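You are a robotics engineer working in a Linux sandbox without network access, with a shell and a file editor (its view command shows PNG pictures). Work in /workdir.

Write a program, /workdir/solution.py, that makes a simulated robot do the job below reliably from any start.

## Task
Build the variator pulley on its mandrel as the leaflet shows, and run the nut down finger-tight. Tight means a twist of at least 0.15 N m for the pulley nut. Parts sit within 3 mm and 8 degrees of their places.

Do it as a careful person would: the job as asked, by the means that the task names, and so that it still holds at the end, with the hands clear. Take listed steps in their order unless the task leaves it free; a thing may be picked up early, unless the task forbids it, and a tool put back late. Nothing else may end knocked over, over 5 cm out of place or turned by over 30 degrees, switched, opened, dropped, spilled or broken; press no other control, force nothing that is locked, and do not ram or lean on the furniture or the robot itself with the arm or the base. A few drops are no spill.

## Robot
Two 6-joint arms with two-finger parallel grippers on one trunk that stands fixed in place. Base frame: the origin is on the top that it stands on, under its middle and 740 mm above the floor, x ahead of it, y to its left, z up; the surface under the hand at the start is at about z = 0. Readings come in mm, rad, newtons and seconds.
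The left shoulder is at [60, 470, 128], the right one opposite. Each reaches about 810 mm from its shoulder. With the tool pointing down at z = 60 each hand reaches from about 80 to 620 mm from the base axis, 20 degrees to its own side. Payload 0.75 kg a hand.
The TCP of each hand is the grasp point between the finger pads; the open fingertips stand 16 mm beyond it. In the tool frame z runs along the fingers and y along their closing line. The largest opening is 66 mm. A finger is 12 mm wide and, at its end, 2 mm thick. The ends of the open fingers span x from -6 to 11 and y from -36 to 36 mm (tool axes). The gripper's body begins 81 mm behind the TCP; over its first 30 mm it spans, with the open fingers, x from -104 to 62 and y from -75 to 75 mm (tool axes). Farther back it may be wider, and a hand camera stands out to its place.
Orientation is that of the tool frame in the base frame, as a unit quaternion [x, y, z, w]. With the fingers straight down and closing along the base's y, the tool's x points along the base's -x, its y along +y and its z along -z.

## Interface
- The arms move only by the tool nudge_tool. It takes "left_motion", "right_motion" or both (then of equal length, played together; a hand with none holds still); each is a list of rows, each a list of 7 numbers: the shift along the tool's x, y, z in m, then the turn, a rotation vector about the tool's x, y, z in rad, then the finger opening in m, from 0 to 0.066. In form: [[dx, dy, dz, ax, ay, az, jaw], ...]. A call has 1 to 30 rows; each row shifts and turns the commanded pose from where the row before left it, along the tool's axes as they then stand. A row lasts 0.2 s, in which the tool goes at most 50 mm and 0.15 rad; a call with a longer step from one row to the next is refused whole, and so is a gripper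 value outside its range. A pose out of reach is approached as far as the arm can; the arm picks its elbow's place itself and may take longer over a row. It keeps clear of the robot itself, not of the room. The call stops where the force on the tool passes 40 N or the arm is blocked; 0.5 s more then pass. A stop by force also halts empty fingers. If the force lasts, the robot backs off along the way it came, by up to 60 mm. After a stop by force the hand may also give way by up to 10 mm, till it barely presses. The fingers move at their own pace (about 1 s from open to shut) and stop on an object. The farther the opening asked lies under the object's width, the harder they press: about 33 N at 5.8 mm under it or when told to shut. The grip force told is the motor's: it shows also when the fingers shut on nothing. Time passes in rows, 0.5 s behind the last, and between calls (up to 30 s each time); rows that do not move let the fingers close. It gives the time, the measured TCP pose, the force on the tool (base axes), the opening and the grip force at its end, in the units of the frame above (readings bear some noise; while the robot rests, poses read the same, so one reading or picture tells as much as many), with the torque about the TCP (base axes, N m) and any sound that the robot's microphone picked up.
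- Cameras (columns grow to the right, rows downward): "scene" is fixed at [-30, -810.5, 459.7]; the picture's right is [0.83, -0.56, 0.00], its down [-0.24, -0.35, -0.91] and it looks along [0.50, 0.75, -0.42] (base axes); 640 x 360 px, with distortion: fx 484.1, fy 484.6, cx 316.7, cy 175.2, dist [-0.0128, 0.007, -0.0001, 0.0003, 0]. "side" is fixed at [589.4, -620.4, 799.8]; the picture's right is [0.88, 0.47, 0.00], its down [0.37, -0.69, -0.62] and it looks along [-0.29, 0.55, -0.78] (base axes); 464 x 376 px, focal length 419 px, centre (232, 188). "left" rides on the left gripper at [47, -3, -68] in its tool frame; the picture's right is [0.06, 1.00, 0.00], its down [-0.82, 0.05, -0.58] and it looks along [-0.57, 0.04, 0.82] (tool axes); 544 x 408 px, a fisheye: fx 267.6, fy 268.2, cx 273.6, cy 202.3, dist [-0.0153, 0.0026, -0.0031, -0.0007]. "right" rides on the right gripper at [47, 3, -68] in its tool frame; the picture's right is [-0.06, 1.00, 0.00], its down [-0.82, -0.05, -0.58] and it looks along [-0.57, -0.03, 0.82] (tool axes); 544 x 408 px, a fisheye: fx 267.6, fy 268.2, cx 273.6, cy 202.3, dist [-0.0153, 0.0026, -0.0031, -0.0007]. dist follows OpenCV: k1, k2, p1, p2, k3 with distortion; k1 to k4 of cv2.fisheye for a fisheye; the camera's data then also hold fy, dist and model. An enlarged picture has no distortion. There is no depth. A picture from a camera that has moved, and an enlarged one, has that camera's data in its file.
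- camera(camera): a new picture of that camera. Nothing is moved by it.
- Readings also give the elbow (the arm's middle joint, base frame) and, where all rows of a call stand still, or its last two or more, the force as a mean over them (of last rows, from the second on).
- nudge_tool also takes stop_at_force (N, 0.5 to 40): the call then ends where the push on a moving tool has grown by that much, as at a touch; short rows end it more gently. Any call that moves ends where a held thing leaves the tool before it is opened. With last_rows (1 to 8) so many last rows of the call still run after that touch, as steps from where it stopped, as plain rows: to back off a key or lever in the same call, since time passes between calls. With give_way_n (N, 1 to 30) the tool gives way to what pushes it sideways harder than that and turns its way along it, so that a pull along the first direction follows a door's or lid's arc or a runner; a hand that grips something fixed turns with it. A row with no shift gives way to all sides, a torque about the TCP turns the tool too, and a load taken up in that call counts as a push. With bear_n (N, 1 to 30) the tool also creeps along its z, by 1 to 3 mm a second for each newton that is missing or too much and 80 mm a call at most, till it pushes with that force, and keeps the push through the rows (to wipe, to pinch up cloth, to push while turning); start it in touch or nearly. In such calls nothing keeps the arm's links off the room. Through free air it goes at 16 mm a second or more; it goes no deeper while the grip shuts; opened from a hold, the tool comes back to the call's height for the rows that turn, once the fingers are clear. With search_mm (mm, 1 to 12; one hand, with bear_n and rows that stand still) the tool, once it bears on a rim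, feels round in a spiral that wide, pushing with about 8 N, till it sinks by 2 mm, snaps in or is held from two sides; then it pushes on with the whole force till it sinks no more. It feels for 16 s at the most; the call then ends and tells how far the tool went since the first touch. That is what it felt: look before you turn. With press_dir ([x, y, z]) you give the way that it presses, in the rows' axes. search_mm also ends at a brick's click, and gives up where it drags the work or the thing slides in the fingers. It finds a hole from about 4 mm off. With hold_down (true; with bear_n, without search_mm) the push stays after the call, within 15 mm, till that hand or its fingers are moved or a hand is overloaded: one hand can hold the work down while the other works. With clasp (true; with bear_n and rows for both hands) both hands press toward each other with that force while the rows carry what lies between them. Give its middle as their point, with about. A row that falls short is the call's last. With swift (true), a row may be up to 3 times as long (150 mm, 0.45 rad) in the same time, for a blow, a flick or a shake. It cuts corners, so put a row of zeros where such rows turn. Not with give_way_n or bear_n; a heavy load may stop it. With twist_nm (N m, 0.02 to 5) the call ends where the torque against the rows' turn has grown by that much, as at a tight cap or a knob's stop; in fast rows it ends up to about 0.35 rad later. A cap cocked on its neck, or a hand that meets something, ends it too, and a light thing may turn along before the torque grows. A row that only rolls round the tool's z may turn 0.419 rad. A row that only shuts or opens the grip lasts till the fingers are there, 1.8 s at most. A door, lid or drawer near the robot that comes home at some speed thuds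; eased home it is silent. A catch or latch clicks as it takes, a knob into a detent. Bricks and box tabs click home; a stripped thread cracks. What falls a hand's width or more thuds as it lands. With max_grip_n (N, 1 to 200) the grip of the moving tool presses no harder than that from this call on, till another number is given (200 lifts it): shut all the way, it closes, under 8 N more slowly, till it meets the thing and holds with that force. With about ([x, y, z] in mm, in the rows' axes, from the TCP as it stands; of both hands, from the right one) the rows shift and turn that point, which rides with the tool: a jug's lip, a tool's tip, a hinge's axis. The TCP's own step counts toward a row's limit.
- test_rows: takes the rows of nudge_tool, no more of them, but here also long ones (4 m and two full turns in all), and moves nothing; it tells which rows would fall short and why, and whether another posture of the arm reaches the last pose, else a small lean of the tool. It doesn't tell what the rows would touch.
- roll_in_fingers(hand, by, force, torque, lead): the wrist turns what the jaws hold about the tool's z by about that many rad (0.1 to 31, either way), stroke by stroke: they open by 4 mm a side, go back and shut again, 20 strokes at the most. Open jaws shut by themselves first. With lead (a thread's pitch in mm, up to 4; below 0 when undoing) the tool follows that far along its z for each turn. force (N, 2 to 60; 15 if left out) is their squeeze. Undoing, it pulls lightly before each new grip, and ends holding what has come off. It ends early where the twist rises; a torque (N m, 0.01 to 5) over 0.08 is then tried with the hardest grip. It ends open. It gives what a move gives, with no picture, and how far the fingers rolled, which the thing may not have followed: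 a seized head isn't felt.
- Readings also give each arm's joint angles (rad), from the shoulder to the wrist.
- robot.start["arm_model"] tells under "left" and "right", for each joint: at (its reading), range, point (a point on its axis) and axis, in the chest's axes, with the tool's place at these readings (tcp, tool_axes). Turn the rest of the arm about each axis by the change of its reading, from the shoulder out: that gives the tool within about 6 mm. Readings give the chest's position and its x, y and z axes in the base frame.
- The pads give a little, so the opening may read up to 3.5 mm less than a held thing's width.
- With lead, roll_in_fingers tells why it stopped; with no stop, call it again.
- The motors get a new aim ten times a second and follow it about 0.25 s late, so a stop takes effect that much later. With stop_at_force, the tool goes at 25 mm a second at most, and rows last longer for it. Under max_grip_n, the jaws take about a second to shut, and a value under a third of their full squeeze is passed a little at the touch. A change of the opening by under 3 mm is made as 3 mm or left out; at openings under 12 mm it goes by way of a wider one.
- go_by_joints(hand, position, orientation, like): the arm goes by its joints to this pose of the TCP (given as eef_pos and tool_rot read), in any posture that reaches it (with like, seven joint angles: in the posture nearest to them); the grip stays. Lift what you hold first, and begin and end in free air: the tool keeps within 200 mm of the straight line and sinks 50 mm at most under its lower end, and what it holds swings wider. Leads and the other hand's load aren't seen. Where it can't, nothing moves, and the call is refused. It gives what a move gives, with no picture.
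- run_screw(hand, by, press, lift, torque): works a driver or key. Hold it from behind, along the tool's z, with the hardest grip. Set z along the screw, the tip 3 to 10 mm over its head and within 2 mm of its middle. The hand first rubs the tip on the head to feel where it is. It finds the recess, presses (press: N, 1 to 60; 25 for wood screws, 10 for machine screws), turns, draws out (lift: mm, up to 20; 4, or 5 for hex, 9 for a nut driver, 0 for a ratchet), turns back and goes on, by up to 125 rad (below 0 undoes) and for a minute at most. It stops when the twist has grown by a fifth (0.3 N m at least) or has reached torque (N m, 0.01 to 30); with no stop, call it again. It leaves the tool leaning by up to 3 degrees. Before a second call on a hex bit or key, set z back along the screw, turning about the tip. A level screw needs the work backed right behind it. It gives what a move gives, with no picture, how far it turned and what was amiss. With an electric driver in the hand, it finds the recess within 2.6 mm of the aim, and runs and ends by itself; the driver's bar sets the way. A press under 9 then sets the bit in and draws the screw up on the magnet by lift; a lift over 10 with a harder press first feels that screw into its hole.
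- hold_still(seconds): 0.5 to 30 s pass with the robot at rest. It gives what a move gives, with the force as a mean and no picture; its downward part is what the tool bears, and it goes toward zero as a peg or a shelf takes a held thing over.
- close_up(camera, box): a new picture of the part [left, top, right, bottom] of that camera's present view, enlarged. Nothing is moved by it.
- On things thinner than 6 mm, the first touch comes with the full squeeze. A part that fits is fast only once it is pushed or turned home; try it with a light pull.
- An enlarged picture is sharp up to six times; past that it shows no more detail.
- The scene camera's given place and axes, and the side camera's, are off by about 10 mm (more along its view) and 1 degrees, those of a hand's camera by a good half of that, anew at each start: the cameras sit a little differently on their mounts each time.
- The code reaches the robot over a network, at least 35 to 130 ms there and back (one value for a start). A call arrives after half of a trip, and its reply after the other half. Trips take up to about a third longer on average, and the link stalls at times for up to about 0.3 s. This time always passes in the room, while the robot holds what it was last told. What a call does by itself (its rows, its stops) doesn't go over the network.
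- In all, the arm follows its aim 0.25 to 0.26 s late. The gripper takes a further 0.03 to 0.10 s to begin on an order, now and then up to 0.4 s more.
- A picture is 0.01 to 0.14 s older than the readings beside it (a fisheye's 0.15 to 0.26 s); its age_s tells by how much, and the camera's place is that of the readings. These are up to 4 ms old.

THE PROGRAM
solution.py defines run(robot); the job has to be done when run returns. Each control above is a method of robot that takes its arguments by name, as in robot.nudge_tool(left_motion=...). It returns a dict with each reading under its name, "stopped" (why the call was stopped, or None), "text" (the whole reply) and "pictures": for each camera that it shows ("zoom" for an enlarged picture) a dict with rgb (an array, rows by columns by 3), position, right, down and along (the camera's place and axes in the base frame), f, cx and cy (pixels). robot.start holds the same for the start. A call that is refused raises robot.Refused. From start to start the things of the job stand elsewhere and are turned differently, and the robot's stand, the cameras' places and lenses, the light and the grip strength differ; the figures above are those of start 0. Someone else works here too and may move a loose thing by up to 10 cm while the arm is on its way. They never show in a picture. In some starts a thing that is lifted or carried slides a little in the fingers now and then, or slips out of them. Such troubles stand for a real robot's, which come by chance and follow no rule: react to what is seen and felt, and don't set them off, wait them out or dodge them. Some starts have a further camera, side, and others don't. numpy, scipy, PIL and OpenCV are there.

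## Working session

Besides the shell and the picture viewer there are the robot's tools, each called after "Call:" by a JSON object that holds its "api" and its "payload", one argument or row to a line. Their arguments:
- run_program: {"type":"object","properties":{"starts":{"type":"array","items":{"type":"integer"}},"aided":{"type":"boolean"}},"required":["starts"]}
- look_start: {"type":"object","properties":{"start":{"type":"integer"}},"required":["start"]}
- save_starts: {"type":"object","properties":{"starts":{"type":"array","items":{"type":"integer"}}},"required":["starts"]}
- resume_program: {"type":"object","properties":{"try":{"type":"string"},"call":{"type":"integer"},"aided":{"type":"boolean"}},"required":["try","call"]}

Start 0 reads:
t: 0.0
left_eef_pos: [396.0, 470.7, 252.9]
left_tool_rot: [0.001, 1.0, 0.001, -0.008]
left_contact_force: [0.1, -0.1, 0.0]
left_wrist_torque: [0.0, -0.01, 0.02]
left_grip_width: 65.9
left_finger_force: 0.0
left_joint angles: [-0.002, -0.065, 0.0, 1.566, -0.002, 1.658, -0.003]
left_elbow: [99.9, 469.9, 431.1]
right_eef_pos: [317.5, -336.5, 257.3]
right_tool_rot: [-0.001, 1.0, -0.004, -0.005]
right_contact_force: [0.3, 0.3, -0.1]
right_wrist_torque: [0.04, -0.02, 0.02]
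right_grip_width: 65.9
right_finger_force: 0.1
right_joint angles: [0.48, -0.216, 0.0, 1.71, -0.002, 1.66, 0.476]
right_elbow: [53.9, -473.1, 434.0]
chest position: [0.1, -0.0, 128.1]
chest axes: [[1.0, -0.0002, 0.0], [0.0002, 1.0, 0.0], [0.0, 0.0, 1.0]]
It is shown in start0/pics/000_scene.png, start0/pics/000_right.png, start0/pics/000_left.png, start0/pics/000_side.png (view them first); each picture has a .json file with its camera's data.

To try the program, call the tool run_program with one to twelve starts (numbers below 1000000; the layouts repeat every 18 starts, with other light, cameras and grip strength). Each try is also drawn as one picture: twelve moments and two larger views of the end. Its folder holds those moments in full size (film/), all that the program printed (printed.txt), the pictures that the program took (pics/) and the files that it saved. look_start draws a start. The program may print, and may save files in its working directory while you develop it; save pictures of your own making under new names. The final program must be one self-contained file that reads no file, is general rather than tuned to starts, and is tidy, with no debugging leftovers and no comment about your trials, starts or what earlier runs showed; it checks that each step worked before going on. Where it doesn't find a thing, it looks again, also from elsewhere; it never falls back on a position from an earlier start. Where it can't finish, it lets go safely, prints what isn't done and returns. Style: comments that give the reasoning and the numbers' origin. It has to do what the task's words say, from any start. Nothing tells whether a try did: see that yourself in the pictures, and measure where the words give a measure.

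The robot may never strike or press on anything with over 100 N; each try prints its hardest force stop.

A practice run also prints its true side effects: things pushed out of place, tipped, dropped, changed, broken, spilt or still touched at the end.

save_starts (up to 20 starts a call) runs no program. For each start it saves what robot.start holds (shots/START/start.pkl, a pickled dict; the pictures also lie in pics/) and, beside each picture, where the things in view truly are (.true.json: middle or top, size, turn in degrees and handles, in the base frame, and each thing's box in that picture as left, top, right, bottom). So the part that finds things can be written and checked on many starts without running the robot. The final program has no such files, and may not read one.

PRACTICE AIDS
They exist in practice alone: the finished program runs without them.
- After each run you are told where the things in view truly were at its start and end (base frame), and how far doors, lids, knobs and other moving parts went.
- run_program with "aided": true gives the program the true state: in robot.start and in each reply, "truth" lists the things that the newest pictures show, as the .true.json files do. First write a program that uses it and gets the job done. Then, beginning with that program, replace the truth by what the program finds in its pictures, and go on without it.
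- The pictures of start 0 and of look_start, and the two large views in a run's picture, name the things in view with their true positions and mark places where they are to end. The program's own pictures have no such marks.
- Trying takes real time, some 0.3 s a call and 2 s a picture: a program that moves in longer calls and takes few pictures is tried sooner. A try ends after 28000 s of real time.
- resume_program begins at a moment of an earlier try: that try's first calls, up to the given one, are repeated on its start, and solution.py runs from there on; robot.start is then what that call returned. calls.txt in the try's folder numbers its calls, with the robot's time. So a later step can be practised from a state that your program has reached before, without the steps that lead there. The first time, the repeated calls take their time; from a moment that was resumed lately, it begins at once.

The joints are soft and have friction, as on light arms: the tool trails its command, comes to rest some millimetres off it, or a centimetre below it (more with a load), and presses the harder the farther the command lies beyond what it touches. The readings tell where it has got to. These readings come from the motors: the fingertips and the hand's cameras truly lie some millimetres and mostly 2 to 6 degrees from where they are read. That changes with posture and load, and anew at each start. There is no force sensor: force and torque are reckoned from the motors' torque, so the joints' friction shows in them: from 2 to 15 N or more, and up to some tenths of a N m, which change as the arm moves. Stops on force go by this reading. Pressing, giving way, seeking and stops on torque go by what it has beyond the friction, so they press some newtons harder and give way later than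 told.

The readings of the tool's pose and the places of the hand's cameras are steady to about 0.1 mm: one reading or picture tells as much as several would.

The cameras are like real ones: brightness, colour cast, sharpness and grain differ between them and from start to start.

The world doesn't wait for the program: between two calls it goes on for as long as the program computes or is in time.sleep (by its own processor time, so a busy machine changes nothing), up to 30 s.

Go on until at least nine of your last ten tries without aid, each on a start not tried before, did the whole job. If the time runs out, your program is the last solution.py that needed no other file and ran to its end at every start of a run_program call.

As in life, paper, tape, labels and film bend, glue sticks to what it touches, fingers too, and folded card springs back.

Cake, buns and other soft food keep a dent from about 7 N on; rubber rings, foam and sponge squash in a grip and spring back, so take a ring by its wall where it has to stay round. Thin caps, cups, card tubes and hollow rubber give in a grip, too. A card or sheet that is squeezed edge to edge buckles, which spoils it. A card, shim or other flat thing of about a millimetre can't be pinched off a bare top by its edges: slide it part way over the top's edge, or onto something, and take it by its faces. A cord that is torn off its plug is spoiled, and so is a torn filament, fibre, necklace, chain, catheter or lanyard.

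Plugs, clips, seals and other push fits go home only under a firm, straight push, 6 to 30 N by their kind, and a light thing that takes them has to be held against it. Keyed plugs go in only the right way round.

```bash
cd /workdir; ls -laR . | head -50; cat start0/pics/*.json; nproc; free -g
```

```text
.:
total 16
drwxr-xr-x  4 agent agent 4096 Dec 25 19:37 .
drwxr-xr-x 22 root  root  4096 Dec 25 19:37 ..
drwxr-xr-x  2 agent agent 4096 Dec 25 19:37 pics
drwxr-xr-x  3 agent agent 4096 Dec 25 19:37 start0

./pics:
total 8
drwxr-xr-x 2 agent agent 4096 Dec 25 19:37 .
drwxr-xr-x 4 agent agent 4096 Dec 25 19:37 ..

./start0:
total 12
drwxr-xr-x 3 agent agent 4096 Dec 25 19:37 .
drwxr-xr-x 4 agent agent 4096 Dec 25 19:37 ..
drwxr-xr-x 2 agent agent 4096 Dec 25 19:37 pics

./start0/pics:
total 1236
drwxr-xr-x 2 agent agent   4096 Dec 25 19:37 .
drwxr-xr-x 3 agent agent   4096 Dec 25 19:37 ..
-rw-r--r-- 1 agent agent    271 Jan  1  1970 000_left.json
-rw-r--r-- 1 agent agent 265175 Jan  1  1970 000_left.png
-rw-r--r-- 1 agent agent    276 Jan  1  1970 000_right.json
-rw-r--r-- 1 agent agent 283868 Jan  1  1970 000_right.png
-rw-r--r-- 1 agent agent    274 Jan  1  1970 000_scene.json
-rw-r--r-- 1 agent agent 381863 Jan  1  1970 000_scene.png
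-rw-r--r-- 1 agent agent    193 Jan  1  1970 000_side.json
-rw-r--r-- 1 agent agent 301234 Jan  1  1970 000_side.png
{"position": [351.0, 467.6, 322.6], "right": [-0.0596, 0.9982, 0.0025], "down": [0.8257, 0.0478, 0.5621], "along": [0.561, 0.0356, -0.827], "f": 267.6, "cx": 273.6, "cy": 202.3, "fy": 268.2, "dist": [-0.0153, 0.0026, -0.0031, -0.0007], "model": "fisheye", "age_s": 0.238}{"position": [271.4, -332.0, 325.7], "right": [0.0566, 0.9983, -0.0079], "down": [0.8224, -0.0421, 0.5673], "along": [0.5661, -0.0386, -0.8235], "f": 267.6, "cx": 273.6, "cy": 202.3, "fy": 268.2, "dist": [-0.0153, 0.0026, -0.0031, -0.0007], "model": "fisheye", "age_s": 0.194}{"position": [-30.0, -810.5, 459.7], "right": [0.8306, -0.5568, 0.0], "down": [-0.2354, -0.3512, -0.9062], "along": [0.5046, 0.7527, -0.4228], "f": 484.1, "cx": 316.7, "cy": 175.2, "fy": 484.6, "dist": [-0.0128, 0.007, -0.0001, 0.0003, 0], "model": "radial", "age_s": 0.101}{"position": [589.4, -620.4, 799.8], "right": [0.8816, 0.4719, 0.0], "down": [0.3693, -0.69, -0.6225], "along": [-0.2937, 0.5488, -0.7827], "f": 419.4, "cx": 232.0, "cy": 188.0, "age_s": 0.116}2
               total        used        free      shared  buff/cache   available
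Mem:               3           0           3           0           0           3
Swap:              0           0           0
```

View /workdir/start0/pics/000_scene.png

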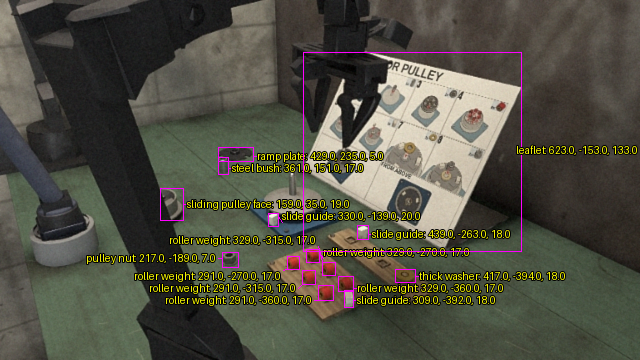

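View /workdir/start0/pics/000_right.png

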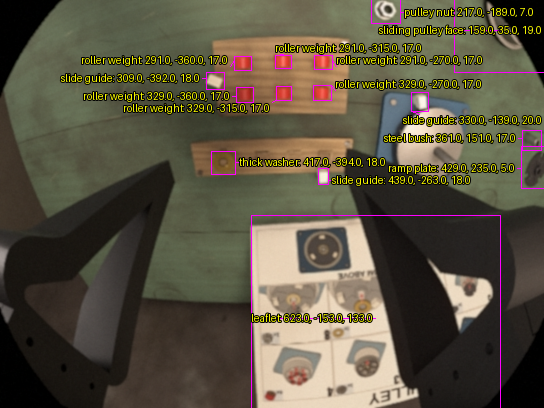

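View /workdir/start0/pics/000_left.png

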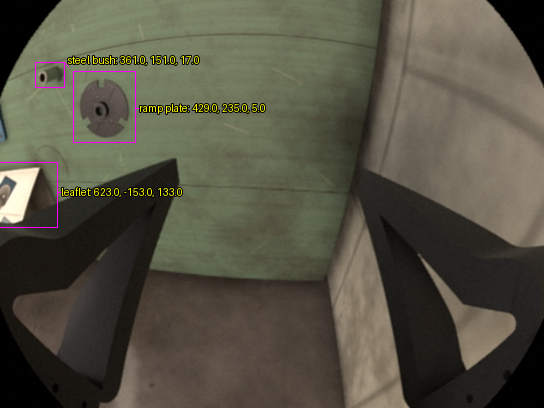

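View /workdir/start0/pics/000_side.png

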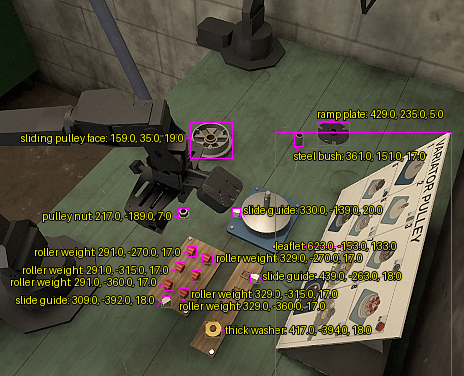

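Call:
{"api": "save_starts", "payload": {
  "starts": [0,1,2,3,4,5,6,7,8,9,10,11,12,13,14,15,16,17]
}}

```text
shots/0: start.pkl, pics/000_scene.true.json, pics/000_right.true.json, pics/000_left.true.json, pics/000_side.true.json
shots/1: start.pkl, pics/000_scene.true.json, pics/000_right.true.json, pics/000_left.true.json, pics/000_side.true.json
shots/2: start.pkl, pics/000_scene.true.json, pics/000_right.true.json, pics/000_left.true.json, pics/000_side.true.json
shots/3: start.pkl, pics/000_scene.true.json, pics/000_right.true.json, pics/000_left.true.json, pics/000_side.true.json
shots/4: start.pkl, pics/000_scene.true.json, pics/000_right.true.json, pics/000_left.true.json, pics/000_side.true.json
shots/5: start.pkl, pics/000_scene.true.json, pics/000_right.true.json, pics/000_left.true.json, pics/000_side.true.json
shots/6: start.pkl, pics/000_scene.true.json, pics/000_right.true.json, pics/000_left.true.json, pics/000_side.true.json
shots/7: start.pkl, pics/000_scene.true.json, pics/000_right.true.json, pics/000_left.true.json, pics/000_side.true.json
shots/8: start.pkl, pics/000_scene.true.json, pics/000_right.true.json, pics/000_left.true.json, pics/000_side.true.json
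shots/9: start.pkl, pics/000_scene.true.json, pics/000_right.true.json, pics/000_left.true.json, pics/000_side.true.json
shots/10: start.pkl, pics/000_scene.true.json, pics/000_right.true.json, pics/000_left.true.json, pics/000_side.true.json
shots/11: start.pkl, pics/000_scene.true.json, pics/000_right.true.json, pics/000_left.true.json, pics/000_side.true.json
shots/12: start.pkl, pics/000_scene.true.json, pics/000_right.true.json, pics/000_left.true.json, pics/000_side.true.json
shots/13: start.pkl, pics/000_scene.true.json, pics/000_right.true.json, pics/000_left.true.json, pics/000_side.true.json
shots/14: start.pkl, pics/000_scene.true.json, pics/000_right.true.json, pics/000_left.true.json, pics/000_side.true.json
shots/15: start.pkl, pics/000_scene.true.json, pics/000_right.true.json, pics/000_left.true.json, pics/000_side.true.json
shots/16: start.pkl, pics/000_scene.true.json, pics/000_right.true.json, pics/000_left.true.json, pics/000_side.true.json
shots/17: start.pkl, pics/000_scene.true.json, pics/000_right.true.json, pics/000_left.true.json, pics/000_side.true.json
```

```bash
cd /workdir; cat > solution.py <<'E'
from PIL import Image
def run(robot):
    print({k:(v if k not in('pictures',) else list(v)) for k,v in robot.start.items()})
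    for i,b in enumerate([[300,50,420,150],[400,60,530,170],[300,120,420,220],[380,140,510,250],[240,160,340,240]]):
        r=robot.close_up(camera='scene',box=b)
        p=r['pictures']; print({k:{a:(b if a!='rgb' else b.shape) for a,b in v.items()} for k,v in p.items()})
    for b in [[270,130,464,350],[340,130,464,250],[290,220,430,350],[185,115,245,165],[310,115,360,155],[220,175,310,255],[150,230,280,360]]:
        r=robot.close_up(camera='side',box=b)
    print(r['text'])
E
```

```text
(no output)
```

Call:
{"api": "run_program", "payload": {
  "starts": [0],
  "aided": true
}}

```text
start 0: the program ran to its end; ended at 2 s after 12 calls; force stops 0; side effects: none; picture: runs/002_start0/film.png
truly, at the start (base frame, mm): steel bush middle [361.0, 151.0, 17.0], turned 87.0 degrees; sliding pulley face middle [159.0, 35.0, 19.0], turned 27.0 degrees; ramp plate middle [429.0, 235.0, 5.0], turned 24.0 degrees; roller weight middle [291.0, -270.0, 17.0], turned -90.0 degrees; roller weight middle [291.0, -315.0, 17.0], turned -91.0 degrees; roller weight middle [291.0, -360.0, 17.0], turned -90.0 degrees; roller weight middle [329.0, -270.0, 17.0], turned -90.0 degrees; roller weight middle [329.0, -315.0, 17.0], turned -90.0 degrees; roller weight middle [329.0, -360.0, 17.0], turned -90.0 degrees; slide guide middle [330.0, -139.0, 20.0], turned 106.0 degrees; slide guide middle [439.0, -263.0, 18.0], turned 93.0 degrees; slide guide middle [309.0, -392.0, 18.0], turned 153.0 degrees; thick washer middle [417.0, -394.0, 18.0], turned -90.0 degrees; pulley nut middle [217.0, -189.0, 7.0], turned -30.0 degrees; leaflet middle [623.0, -153.0, 133.0], turned -88.0 degrees
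truly, at the end (base frame, mm): steel bush middle [361.0, 151.0, 17.0], turned 87.0 degrees; sliding pulley face middle [159.0, 35.0, 19.0], turned 27.0 degrees; ramp plate middle [429.0, 235.0, 5.0], turned 24.0 degrees; roller weight middle [291.0, -270.0, 17.0], turned -90.0 degrees; roller weight middle [291.0, -315.0, 17.0], turned -91.0 degrees; roller weight middle [291.0, -360.0, 17.0], turned -90.0 degrees; roller weight middle [329.0, -270.0, 17.0], turned -90.0 degrees; roller weight middle [329.0, -315.0, 17.0], turned -90.0 degrees; roller weight middle [329.0, -360.0, 17.0], turned -90.0 degrees; slide guide middle [330.0, -139.0, 20.0], turned 106.0 degrees; slide guide middle [439.0, -263.0, 18.0], turned 93.0 degrees; slide guide middle [309.0, -392.0, 18.0], turned 153.0 degrees; thick washer middle [417.0, -394.0, 18.0], turned -90.0 degrees; pulley nut middle [217.0, -189.0, 7.0], turned -30.0 degrees; leaflet middle [623.0, -153.0, 133.0], turned -88.0 degrees
9.8]], 'axis': [[0.0, 0.0, -1.0], [-0.0011, 1.0, 0.0], [0.0, 0.0, 0.0], [-0.0011, 1.0, 0.0], [-0.9975, -0.0011, -0.0708], [-0.0012, 1.0, 0.0021], [0.0165, -0.0021, 0.9999]], 'slides': [False, False, False, False, False, False, False], 'tcp': [396.0, 470.8, 124.8], 'tool_axes': [[-0.9999, 0.0009, 0.0157], [0.0009, 1.0, 0.0021], [-0.0157, 0.0021, -0.9999]]}, 'right': {'at': [0.47962, -0.21677, 0.0, 1.7106, -0.00122, 1.66051, 0.47613], 'range': [[-3.05433, 3.05433], [-1.81514, 1.22173], [0.0, 0.0], [0.03491, 3.10669], [-3.05433, 3.05433], [-1.8326, 2.19911], [-3.05433, 3.05433]], 'point': [[60.0, -470.0, -48.0], [60.0, -470.0, 0.0], [60.0, -470.0, 0.0], [54.4, -472.9, 305.8], [231.3, -380.9, 321.2], [319.7, -334.9, 328.9], [318.6, -335.6, 224.2]], 'axis': [[0.0, 0.0, 1.0], [-0.4615, 0.8871, 0.0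], [0.0, 0.0, 0.0], [-0.4615, 0.8871, 0.0], [0.8845, 0.4601, 0.0769], [-0.4614, 0.8872, -0.0013], [-0.0107, -0.007, -0.9999]], 'slides': [False, False, False, False, False, False, False], 'tcp': [317.7, -336.3, 129.2], 'tool_axes': [[-0.9999, -0.0026, 0.0099], [-0.0026, 1.0, -0.0069], [-0.0099, -0.007, -0.9999]]}}}
{'zoom': {'position': array([ -30. , -810.5,  459.7]), 'right': array([ 0.8306, -0.5568,  0.    ]), 'down': array([-0.2354, -0.3512, -0.9062]), 'along': array([ 0.5046,  0.7527, -0.4228]), 'f': 1734.1, 'cx': 164.8, 'cy': 448.5, 'age_s': 0.111, 'rgb': (358, 640, 3)}}
{'zoom': {'position': array([ -30. , -810.5,  459.7]), 'right': array([ 0.8306, -0.5568,  0.    ]), 'down': array([-0.2354, -0.3512, -0.9062]), 'along': array([ 0.5046,  0.7527, -0.4228]), 'f': 1575.2, 'cx': -163.5, 'cy': 375.1, 'age_s': 0.087, 'rgb': (358, 640, 3)}}
{'zoom': {'position': array([ -30. , -810.5,  459.7]), 'right': array([ 0.8306, -0.5568,  0.    ]), 'down': array([-0.2354, -0.3512, -0.9062]), 'along': array([ 0.5046,  0.7527, -0.4228]), 'f': 1735.5, 'cx': 164.5, 'cy': 197.8, 'age_s': 0.107, 'rgb': (358, 640, 3)}}
{'zoom': {'position': array([ -30. , -810.5,  459.7]), 'right': array([ 0.8306, -0.5568,  0.    ]), 'down': array([-0.2354, -0.3512, -0.9062]), 'along': array([ 0.5046,  0.7527, -0.4228]), 'f': 1576.4, 'cx': -98.3, 'cy': 114.5, 'age_s': 0.107, 'rgb': (358, 640, 3)}}
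{'zoom': {'position': array([ -30. , -810.5,  459.7]), 'right': array([ 0.8306, -0.5568,  0.    ]), 'down': array([-0.2354, -0.3512, -0.9062]), 'along': array([ 0.5046,  0.7527, -0.4228]), 'f': 2169.8, 'cx': 439.9, 'cy': 67.9, 'age_s': 0.116, 'rgb': (358, 640, 3)}}
2.89 times; it has an f, cx and cy of its own
```

```bash
cd /workdir; ls -R runs/002_start0; cat runs/002_start0/calls.txt; head -c 9000 runs/002_start0/printed.txt; echo; cat shots/0/pics/000_side.true.json
```

```text
runs/002_start0:
calls.txt
film
film.png
pics
printed.txt
solution.py

runs/002_start0/film:
00_0s.png
01_0s.png
02_0s.png
03_0s.png
04_0s.png
05_0s.png
06_2s.png
07_2s.png
08_2s.png
09_2s.png
10_2s.png
11_2s.png

runs/002_start0/pics:
000_left.json
000_left.png
000_right.json
000_right.png
000_scene.json
000_scene.png
000_side.json
000_side.png
001_zoom.json
001_zoom.png
002_zoom.json
002_zoom.png
003_zoom.json
003_zoom.png
004_zoom.json
004_zoom.png
005_zoom.json
005_zoom.png
006_zoom.json
006_zoom.png
007_zoom.json
007_zoom.png
008_zoom.json
008_zoom.png
009_zoom.json
009_zoom.png
010_zoom.json
010_zoom.png
011_zoom.json
011_zoom.png
012_zoom.json
012_zoom.png
1 0.1 s close_up
2 0.2 s close_up
3 0.3 s close_up
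4 0.4 s close_up
5 0.6 s close_up
6 0.7 s close_up
7 0.8 s close_up
8 0.9 s close_up
9 1.0 s close_up
10 1.1 s close_up
11 1.2 s close_up
12 1.5 s close_up
{'stopped': None, 'text': 't: 0.0\nleft_eef_pos: [396.0, 470.7, 252.9]\nleft_tool_rot: [0.001, 1.0, 0.001, -0.008]\nleft_contact_force: [0.1, -0.1, 0.0]\nleft_wrist_torque: [0.0, -0.01, 0.02]\nleft_grip_width: 65.9\nleft_finger_force: 0.0\nleft_joint angles: [-0.002, -0.065, 0.0, 1.566, -0.002, 1.658, -0.003]\nleft_elbow: [99.9, 469.9, 431.1]\nright_eef_pos: [317.5, -336.5, 257.3]\nright_tool_rot: [-0.001, 1.0, -0.004, -0.005]\nright_contact_force: [0.3, 0.3, -0.1]\nright_wrist_torque: [0.04, -0.02, 0.02]\nright_grip_width: 65.9\nright_finger_force: 0.1\nright_joint angles: [0.48, -0.216, 0.0, 1.71, -0.002, 1.66, 0.476]\nright_elbow: [53.9, -473.1, 434.0]\nchest position: [0.1, -0.0, 128.1]\nchest axes: [[1.0, -0.0002, 0.0], [0.0002, 1.0, 0.0], [0.0, 0.0, 1.0]]', 't': 0.0, 'left_eef_pos': [396.0, 470.7, 252.9], 'left_tool_rot': [0.001, 1.0, 0.001, -0.008], 'left_contact_force': [0.1, -0.1, 0.0], 'left_wrist_torque': [0.0, -0.01, 0.02], 'left_grip_width': 65.9, 'left_finger_force': 0.0, 'left_joint angles': [-0.002, -0.065, 0.0, 1.566, -0.002, 1.658, -0.003], 'left_elbow': [99.9, 469.9, 431.1], 'right_eef_pos': [317.5, -336.5, 257.3], 'right_tool_rot': [-0.001, 1.0, -0.004, -0.005], 'right_contact_force': [0.3, 0.3, -0.1], 'right_wrist_torque': [0.04, -0.02, 0.02], 'right_grip_width': 65.9, 'right_finger_force': 0.1, 'right_joint angles': [0.48, -0.216, 0.0, 1.71, -0.002, 1.66, 0.476], 'right_elbow': [53.9, -473.1, 434.0], 'chest position': [0.1, -0.0, 128.1], 'chest axes': [[1.0, -0.0002, 0.0], [0.0002, 1.0, 0.0], [0.0, 0.0, 1.0]], 'truth': [{'name': 'steel bush', 'centre': [361.0, 151.0, 17.0], 'size': [20.0, 20.0, 33.0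], 'yaw': 87.0, 'tilt': 0, 'foot_top_z': [0.0, 33.0]}, {'name': 'sliding pulley face', 'centre': [159.0, 35.0, 19.0], 'size': [108.0, 108.0, 38.0], 'yaw': 27.0, 'tilt': 0, 'foot_top_z': [0.0, 38.0]}, {'name': 'ramp plate', 'centre': [429.0, 235.0, 5.0], 'size': [87.0, 87.0, 10.0], 'yaw': 24.0, 'tilt': 0, 'foot_top_z': [0.0, 11.0]}, {'name': 'roller weight', 'centre': [291.0, -270.0, 17.0], 'size': [18.0, 18.0, 14.0], 'yaw': -90.0, 'tilt': 90, 'foot_top_z': [8.0, 26.0]}, {'name': 'roller weight', 'centre': [291.0, -315.0, 17.0], 'size': [18.0, 18.0, 14.0], 'yaw': -91.0, 'tilt': 90, 'foot_top_z': [7.0, 27.0]}, {'name': 'roller weight', 'centre': [291.0, -360.0, 17.0], 'size': [18.0, 18.0, 14.0], 'yaw': -90.0, 'tilt': 90, 'foot_top_z': [8.0, 26.0]}, {'name': 'roller weight', 'centre': [329.0, -270.0, 17.0], 'size': [18.0, 18.0, 14.0], 'yaw': -90.0, 'tilt': 90, 'foot_top_z': [8.0, 26.0]}, {'name': 'roller weight', 'centre': [329.0, -315.0, 17.0], 'size': [18.0, 18.0, 14.0], 'yaw': -90.0, 'tilt': 90, 'foot_top_z': [8.0, 26.0]}, {'name': 'roller weight', 'centre': [329.0, -360.0, 17.0], 'size': [18.0, 18.0, 14.0], 'yaw': -90.0, 'tilt': 90, 'foot_top_z': [8.0, 26.0]}, {'name': 'slide guide', 'centre': [330.0, -139.0, 20.0], 'size': [11.0, 16.0, 20.0], 'yaw': 106.0, 'tilt': 0, 'foot_top_z': [10.0, 30.0]}, {'name': 'slide guide', 'centre': [439.0, -263.0, 18.0], 'size': [11.0, 16.0, 20.0], 'yaw': 93.0, 'tilt': 0, 'foot_top_z': [8.0, 28.0]}, {'name': 'slide guide', 'centre': [309.0, -392.0, 18.0], 'size': [11.0, 16.0, 20.0], 'yaw': 153.0, 'tilt': 0, 'foot_top_z': [8.0, 28.0]}, {'name': 'thick washer', 'centre': [417.0, -394.0, 18.0], 'size': [30.0, 29.0, 3.0], 'yaw': -90.0, 'tilt': 0, 'foot_top_z': [16.0, 19.0]}, {'name': 'pulley nut', 'centre': [217.0, -189.0, 7.0], 'size': [25.0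, 24.0, 14.0], 'yaw': -30.0, 'tilt': 0, 'foot_top_z': [0.0, 14.0]}, {'name': 'leaflet', 'centre': [623.0, -153.0, 133.0], 'size': [420.0, 193.0, 265.0], 'yaw': -88.0, 'tilt': 0, 'foot_top_z': [0.0, 265.0]}], 'pictures': ['scene', 'right', 'left', 'side'], 'arm_model': {'left': {'at': [-0.00105, -0.06493, 0.0, 1.56486, -0.00209, 1.65806, -0.00297], 'range': [[-3.05433, 3.05433], [-1.81514, 1.22173], [0.0, 0.0], [0.03491, 3.10669], [-3.05433, 3.05433], [-1.8326, 2.19911], [-3.05433, 3.05433]], 'point': [[60.0, 470.0, -48.0], [60.0, 470.0, 0.0], [60.0, 470.0, 0.0], [100.0, 470.0, 303.3], [299.5, 470.3, 317.4], [399.2, 470.4, 324.5], [397.5, 470.6, 219.8]], 'axis': [[0.0, 0.0, -1.0], [-0.0011, 1.0, 0.0], [0.0, 0.0, 0.0], [-0.0011, 1.0, 0.0], [-0.9975, -0.0011, -0.0708], [-0.0012, 1.0, 0.0021], [0.0165, -0.0021, 0.9999]], 'slides': [False, False, False, False, False, False, False], 'tcp': [396.0, 470.8, 124.8], 'tool_axes': [[-0.9999, 0.0009, 0.0157], [0.0009, 1.0, 0.0021], [-0.0157, 0.0021, -0.9999]]}, 'right': {'at': [0.47962, -0.21677, 0.0, 1.7106, -0.00122, 1.66051, 0.47613], 'range': [[-3.05433, 3.05433], [-1.81514, 1.22173], [0.0, 0.0], [0.03491, 3.10669], [-3.05433, 3.05433], [-1.8326, 2.19911], [-3.05433, 3.05433]], 'point': [[60.0, -470.0, -48.0], [60.0, -470.0, 0.0], [60.0, -470.0, 0.0], [54.4, -472.9, 305.8], [231.3, -380.9, 321.2], [319.7, -334.9, 328.9], [318.6, -335.6, 224.2]], 'axis': [[0.0, 0.0, 1.0], [-0.4615, 0.8871, 0.0], [0.0, 0.0, 0.0], [-0.4615, 0.8871, 0.0], [0.8845, 0.4601, 0.0769], [-0.4614, 0.8872, -0.0013], [-0.0107, -0.007, -0.9999]], 'slides': [False, False, False, False, False, False, False], 'tcp': [317.7, -336.3, 129.2], 'tool_axes': [[-0.9999, -0.0026, 0.0099], [-0.0026, 1.0, -0.0069], [-0.0099, -0.007, -0.9999]]}}}
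{'zoom': {'position': array([ -30. , -810.5,  459.7]), 'right': array([ 0.8306, -0.5568,  0.    ]), 'down': array([-0.2354, -0.3512, -0.9062]), 'along': array([ 0.5046,  0.7527, -0.4228]), 'f': 1734.1, 'cx': 164.8, 'cy': 448.5, 'age_s': 0.111, 'rgb': (358, 640, 3)}}
{'zoom': {'position': array([ -30. , -810.5,  459.7]), 'right': array([ 0.8306, -0.5568,  0.    ]), 'down': array([-0.2354, -0.3512, -0.9062]), 'along': array([ 0.5046,  0.7527, -0.4228]), 'f': 1575.2, 'cx': -163.5, 'cy': 375.1, 'age_s': 0.087, 'rgb': (358, 640, 3)}}
{'zoom': {'position': array([ -30. , -810.5,  459.7]), 'right': array([ 0.8306, -0.5568,  0.    ]), 'down': array([-0.2354, -0.3512, -0.9062]), 'along': array([ 0.5046,  0.7527, -0.4228]), 'f': 1735.5, 'cx': 164.5, 'cy': 197.8, 'age_s': 0.107, 'rgb': (358, 640, 3)}}
{'zoom': {'position': array([ -30. , -810.5,  459.7]), 'right': array([ 0.8306, -0.5568,  0.    ]), 'down': array([-0.2354, -0.3512, -0.9062]), 'along': array([ 0.5046,  0.7527, -0.4228]), 'f': 1576.4, 'cx': -98.3, 'cy': 114.5, 'age_s': 0.107, 'rgb': (358, 640, 3)}}
{'zoom': {'position': array([ -30. , -810.5,  459.7]), 'right': array([ 0.8306, -0.5568,  0.    ]), 'down': array([-0.2354, -0.3512, -0.9062]), 'along': array([ 0.5046,  0.7527, -0.4228]), 'f': 2169.8, 'cx': 439.9, 'cy': 67.9, 'age_s': 0.116, 'rgb': (358, 640, 3)}}
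2.89 times; it has an f, cx and cy of its own

{"time_s": 0.0, "things": [{"name": "steel bush", "centre": [361.0, 151.0, 17.0], "size": [20.0, 20.0, 33.0], "yaw": 87.0, "tilt": 0, "foot_top_z": [0.0, 33.0], "box": [294, 133, 303, 146]}, {"name": "sliding pulley face", "centre": [159.0, 35.0, 19.0], "size": [108.0, 108.0, 38.0], "yaw": 27.0, "tilt": 0, "foot_top_z": [0.0, 38.0], "box": [190, 122, 232, 158]}, {"name": "ramp plate", "centre": [429.0, 235.0, 5.0], "size": [87.0, 87.0, 10.0], "yaw": 24.0, "tilt": 0, "foot_top_z": [0.0, 11.0], "box": [317, 122, 349, 145]}, {"name": "roller weight", "centre": [291.0, -270.0, 17.0], "size": [18.0, 18.0, 14.0], "yaw": -90.0, "tilt": 90, "foot_top_z": [8.0, 26.0], "box": [187, 246, 196, 256]}, {"name": "roller weight", "centre": [291.0, -315.0, 17.0], "size": [18.0, 18.0, 14.0], "yaw": -91.0, "tilt": 90, "foot_top_z": [7.0, 27.0], "box": [175, 262, 185, 273]}, {"name": "roller weight", "centre": [291.0, -360.0, 17.0], "size": [18.0, 18.0, 14.0], "yaw": -90.0, "tilt": 90, "foot_top_z": [8.0, 26.0], "box": [163, 279, 173, 290]}, {"name": "roller weight", "centre": [329.0, -270.0, 17.0], "size": [18.0, 18.0, 14.0], "yaw": -90.0, "tilt": 90, "foot_top_z": [8.0, 26.0], "box": [202, 253, 212, 263]}, {"name": "roller weight", "centre": [329.0, -315.0, 17.0], "size": [18.0, 18.0, 14.0], "yaw": -90.0, "tilt": 90, "foot_top_z": [8.0, 26.0], "box": [191, 270, 201, 281]}, {"name": "roller weight", "centre": [329.0, -360.0, 17.0], "size": [18.0, 18.0, 14.0], "yaw": -90.0, "tilt": 90, "foot_top_z": [8.0, 26.0], "box": [179, 288, 189, 299]}, {"name": "slide guide", "centre": [330.0, -139.0, 20.0], "size": [11.0, 16.0, 20.0], "yaw": 106.0, "tilt": 0, "foot_top_z": [10.0, 30.0], "box": [232, 208, 240, 217]}, {"name": "slide guide", "centre": [439.0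, -263.0, 18.0], "size": [11.0, 16.0, 20.0], "yaw": 93.0, "tilt": 0, "foot_top_z": [8.0, 28.0], "box": [250, 273, 259, 283]}, {"name": "slide guide", "centre": [309.0, -392.0, 18.0], "size": [11.0, 16.0, 20.0], "yaw": 153.0, "tilt": 0, "foot_top_z": [8.0, 28.0], "box": [161, 296, 171, 307]}, {"name": "thick washer", "centre": [417.0, -394.0, 18.0], "size": [30.0, 29.0, 3.0], "yaw": -90.0, "tilt": 0, "foot_top_z": [16.0, 19.0], "box": [205, 321, 221, 337]}, {"name": "pulley nut", "centre": [217.0, -189.0, 7.0], "size": [25.0, 24.0, 14.0], "yaw": -30.0, "tilt": 0, "foot_top_z": [0.0, 14.0], "box": [178, 208, 189, 219]}, {"name": "leaflet", "centre": [623.0, -153.0, 133.0], "size": [420.0, 193.0, 265.0], "yaw": -88.0, "tilt": 0, "foot_top_z": [0.0, 265.0], "box": [275, 132, 451, 376]}]}
```

```bash
cd /workdir; cat > mont.py <<'E'
import sys
from PIL import Image, ImageDraw
def mont(files,out,cols=2,scale=1.0,label=True):
    ims=[Image.open(f).convert('RGB') for f in files]
    ims=[i.resize((int(i.width*scale),int(i.height*scale)),Image.LANCZOS) for i in ims]
    w=max(i.width for i in ims);h=max(i.height for i in ims)
    rows=(len(ims)+cols-1)//cols
    M=Image.new('RGB',(w*cols,h*rows))
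    for k,i in enumerate(ims):
        if label: ImageDraw.Draw(i).text((3,3),'/'.join(files[k].split('/')[-3:]),fill=(255,255,0))
        M.paste(i,((k%cols)*w,(k//cols)*h))
    M.save(out)
if __name__=='__main__':
    mont(sys.argv[4:],sys.argv[1],int(sys.argv[2]),float(sys.argv[3]))
E
mkdir -p v; python3 mont.py v/a.png 2 1 runs/002_start0/pics/00[1-5]_zoom.png;  python3 mont.py v/b.png 3 1 runs/002_start0/pics/00[6-9]_zoom.png runs/002_start0/pics/01*_zoom.png; python3 mont.py v/c.png 3 0.9 shots/{0,1,2,3,4,5,6,7,8}/pics/000_scene.png; python3 mont.py v/d.png 3 0.9 shots/{9,10,11,12,13,14,15,16,17}/pics/000_scene.png
```

```text
(no output)
```

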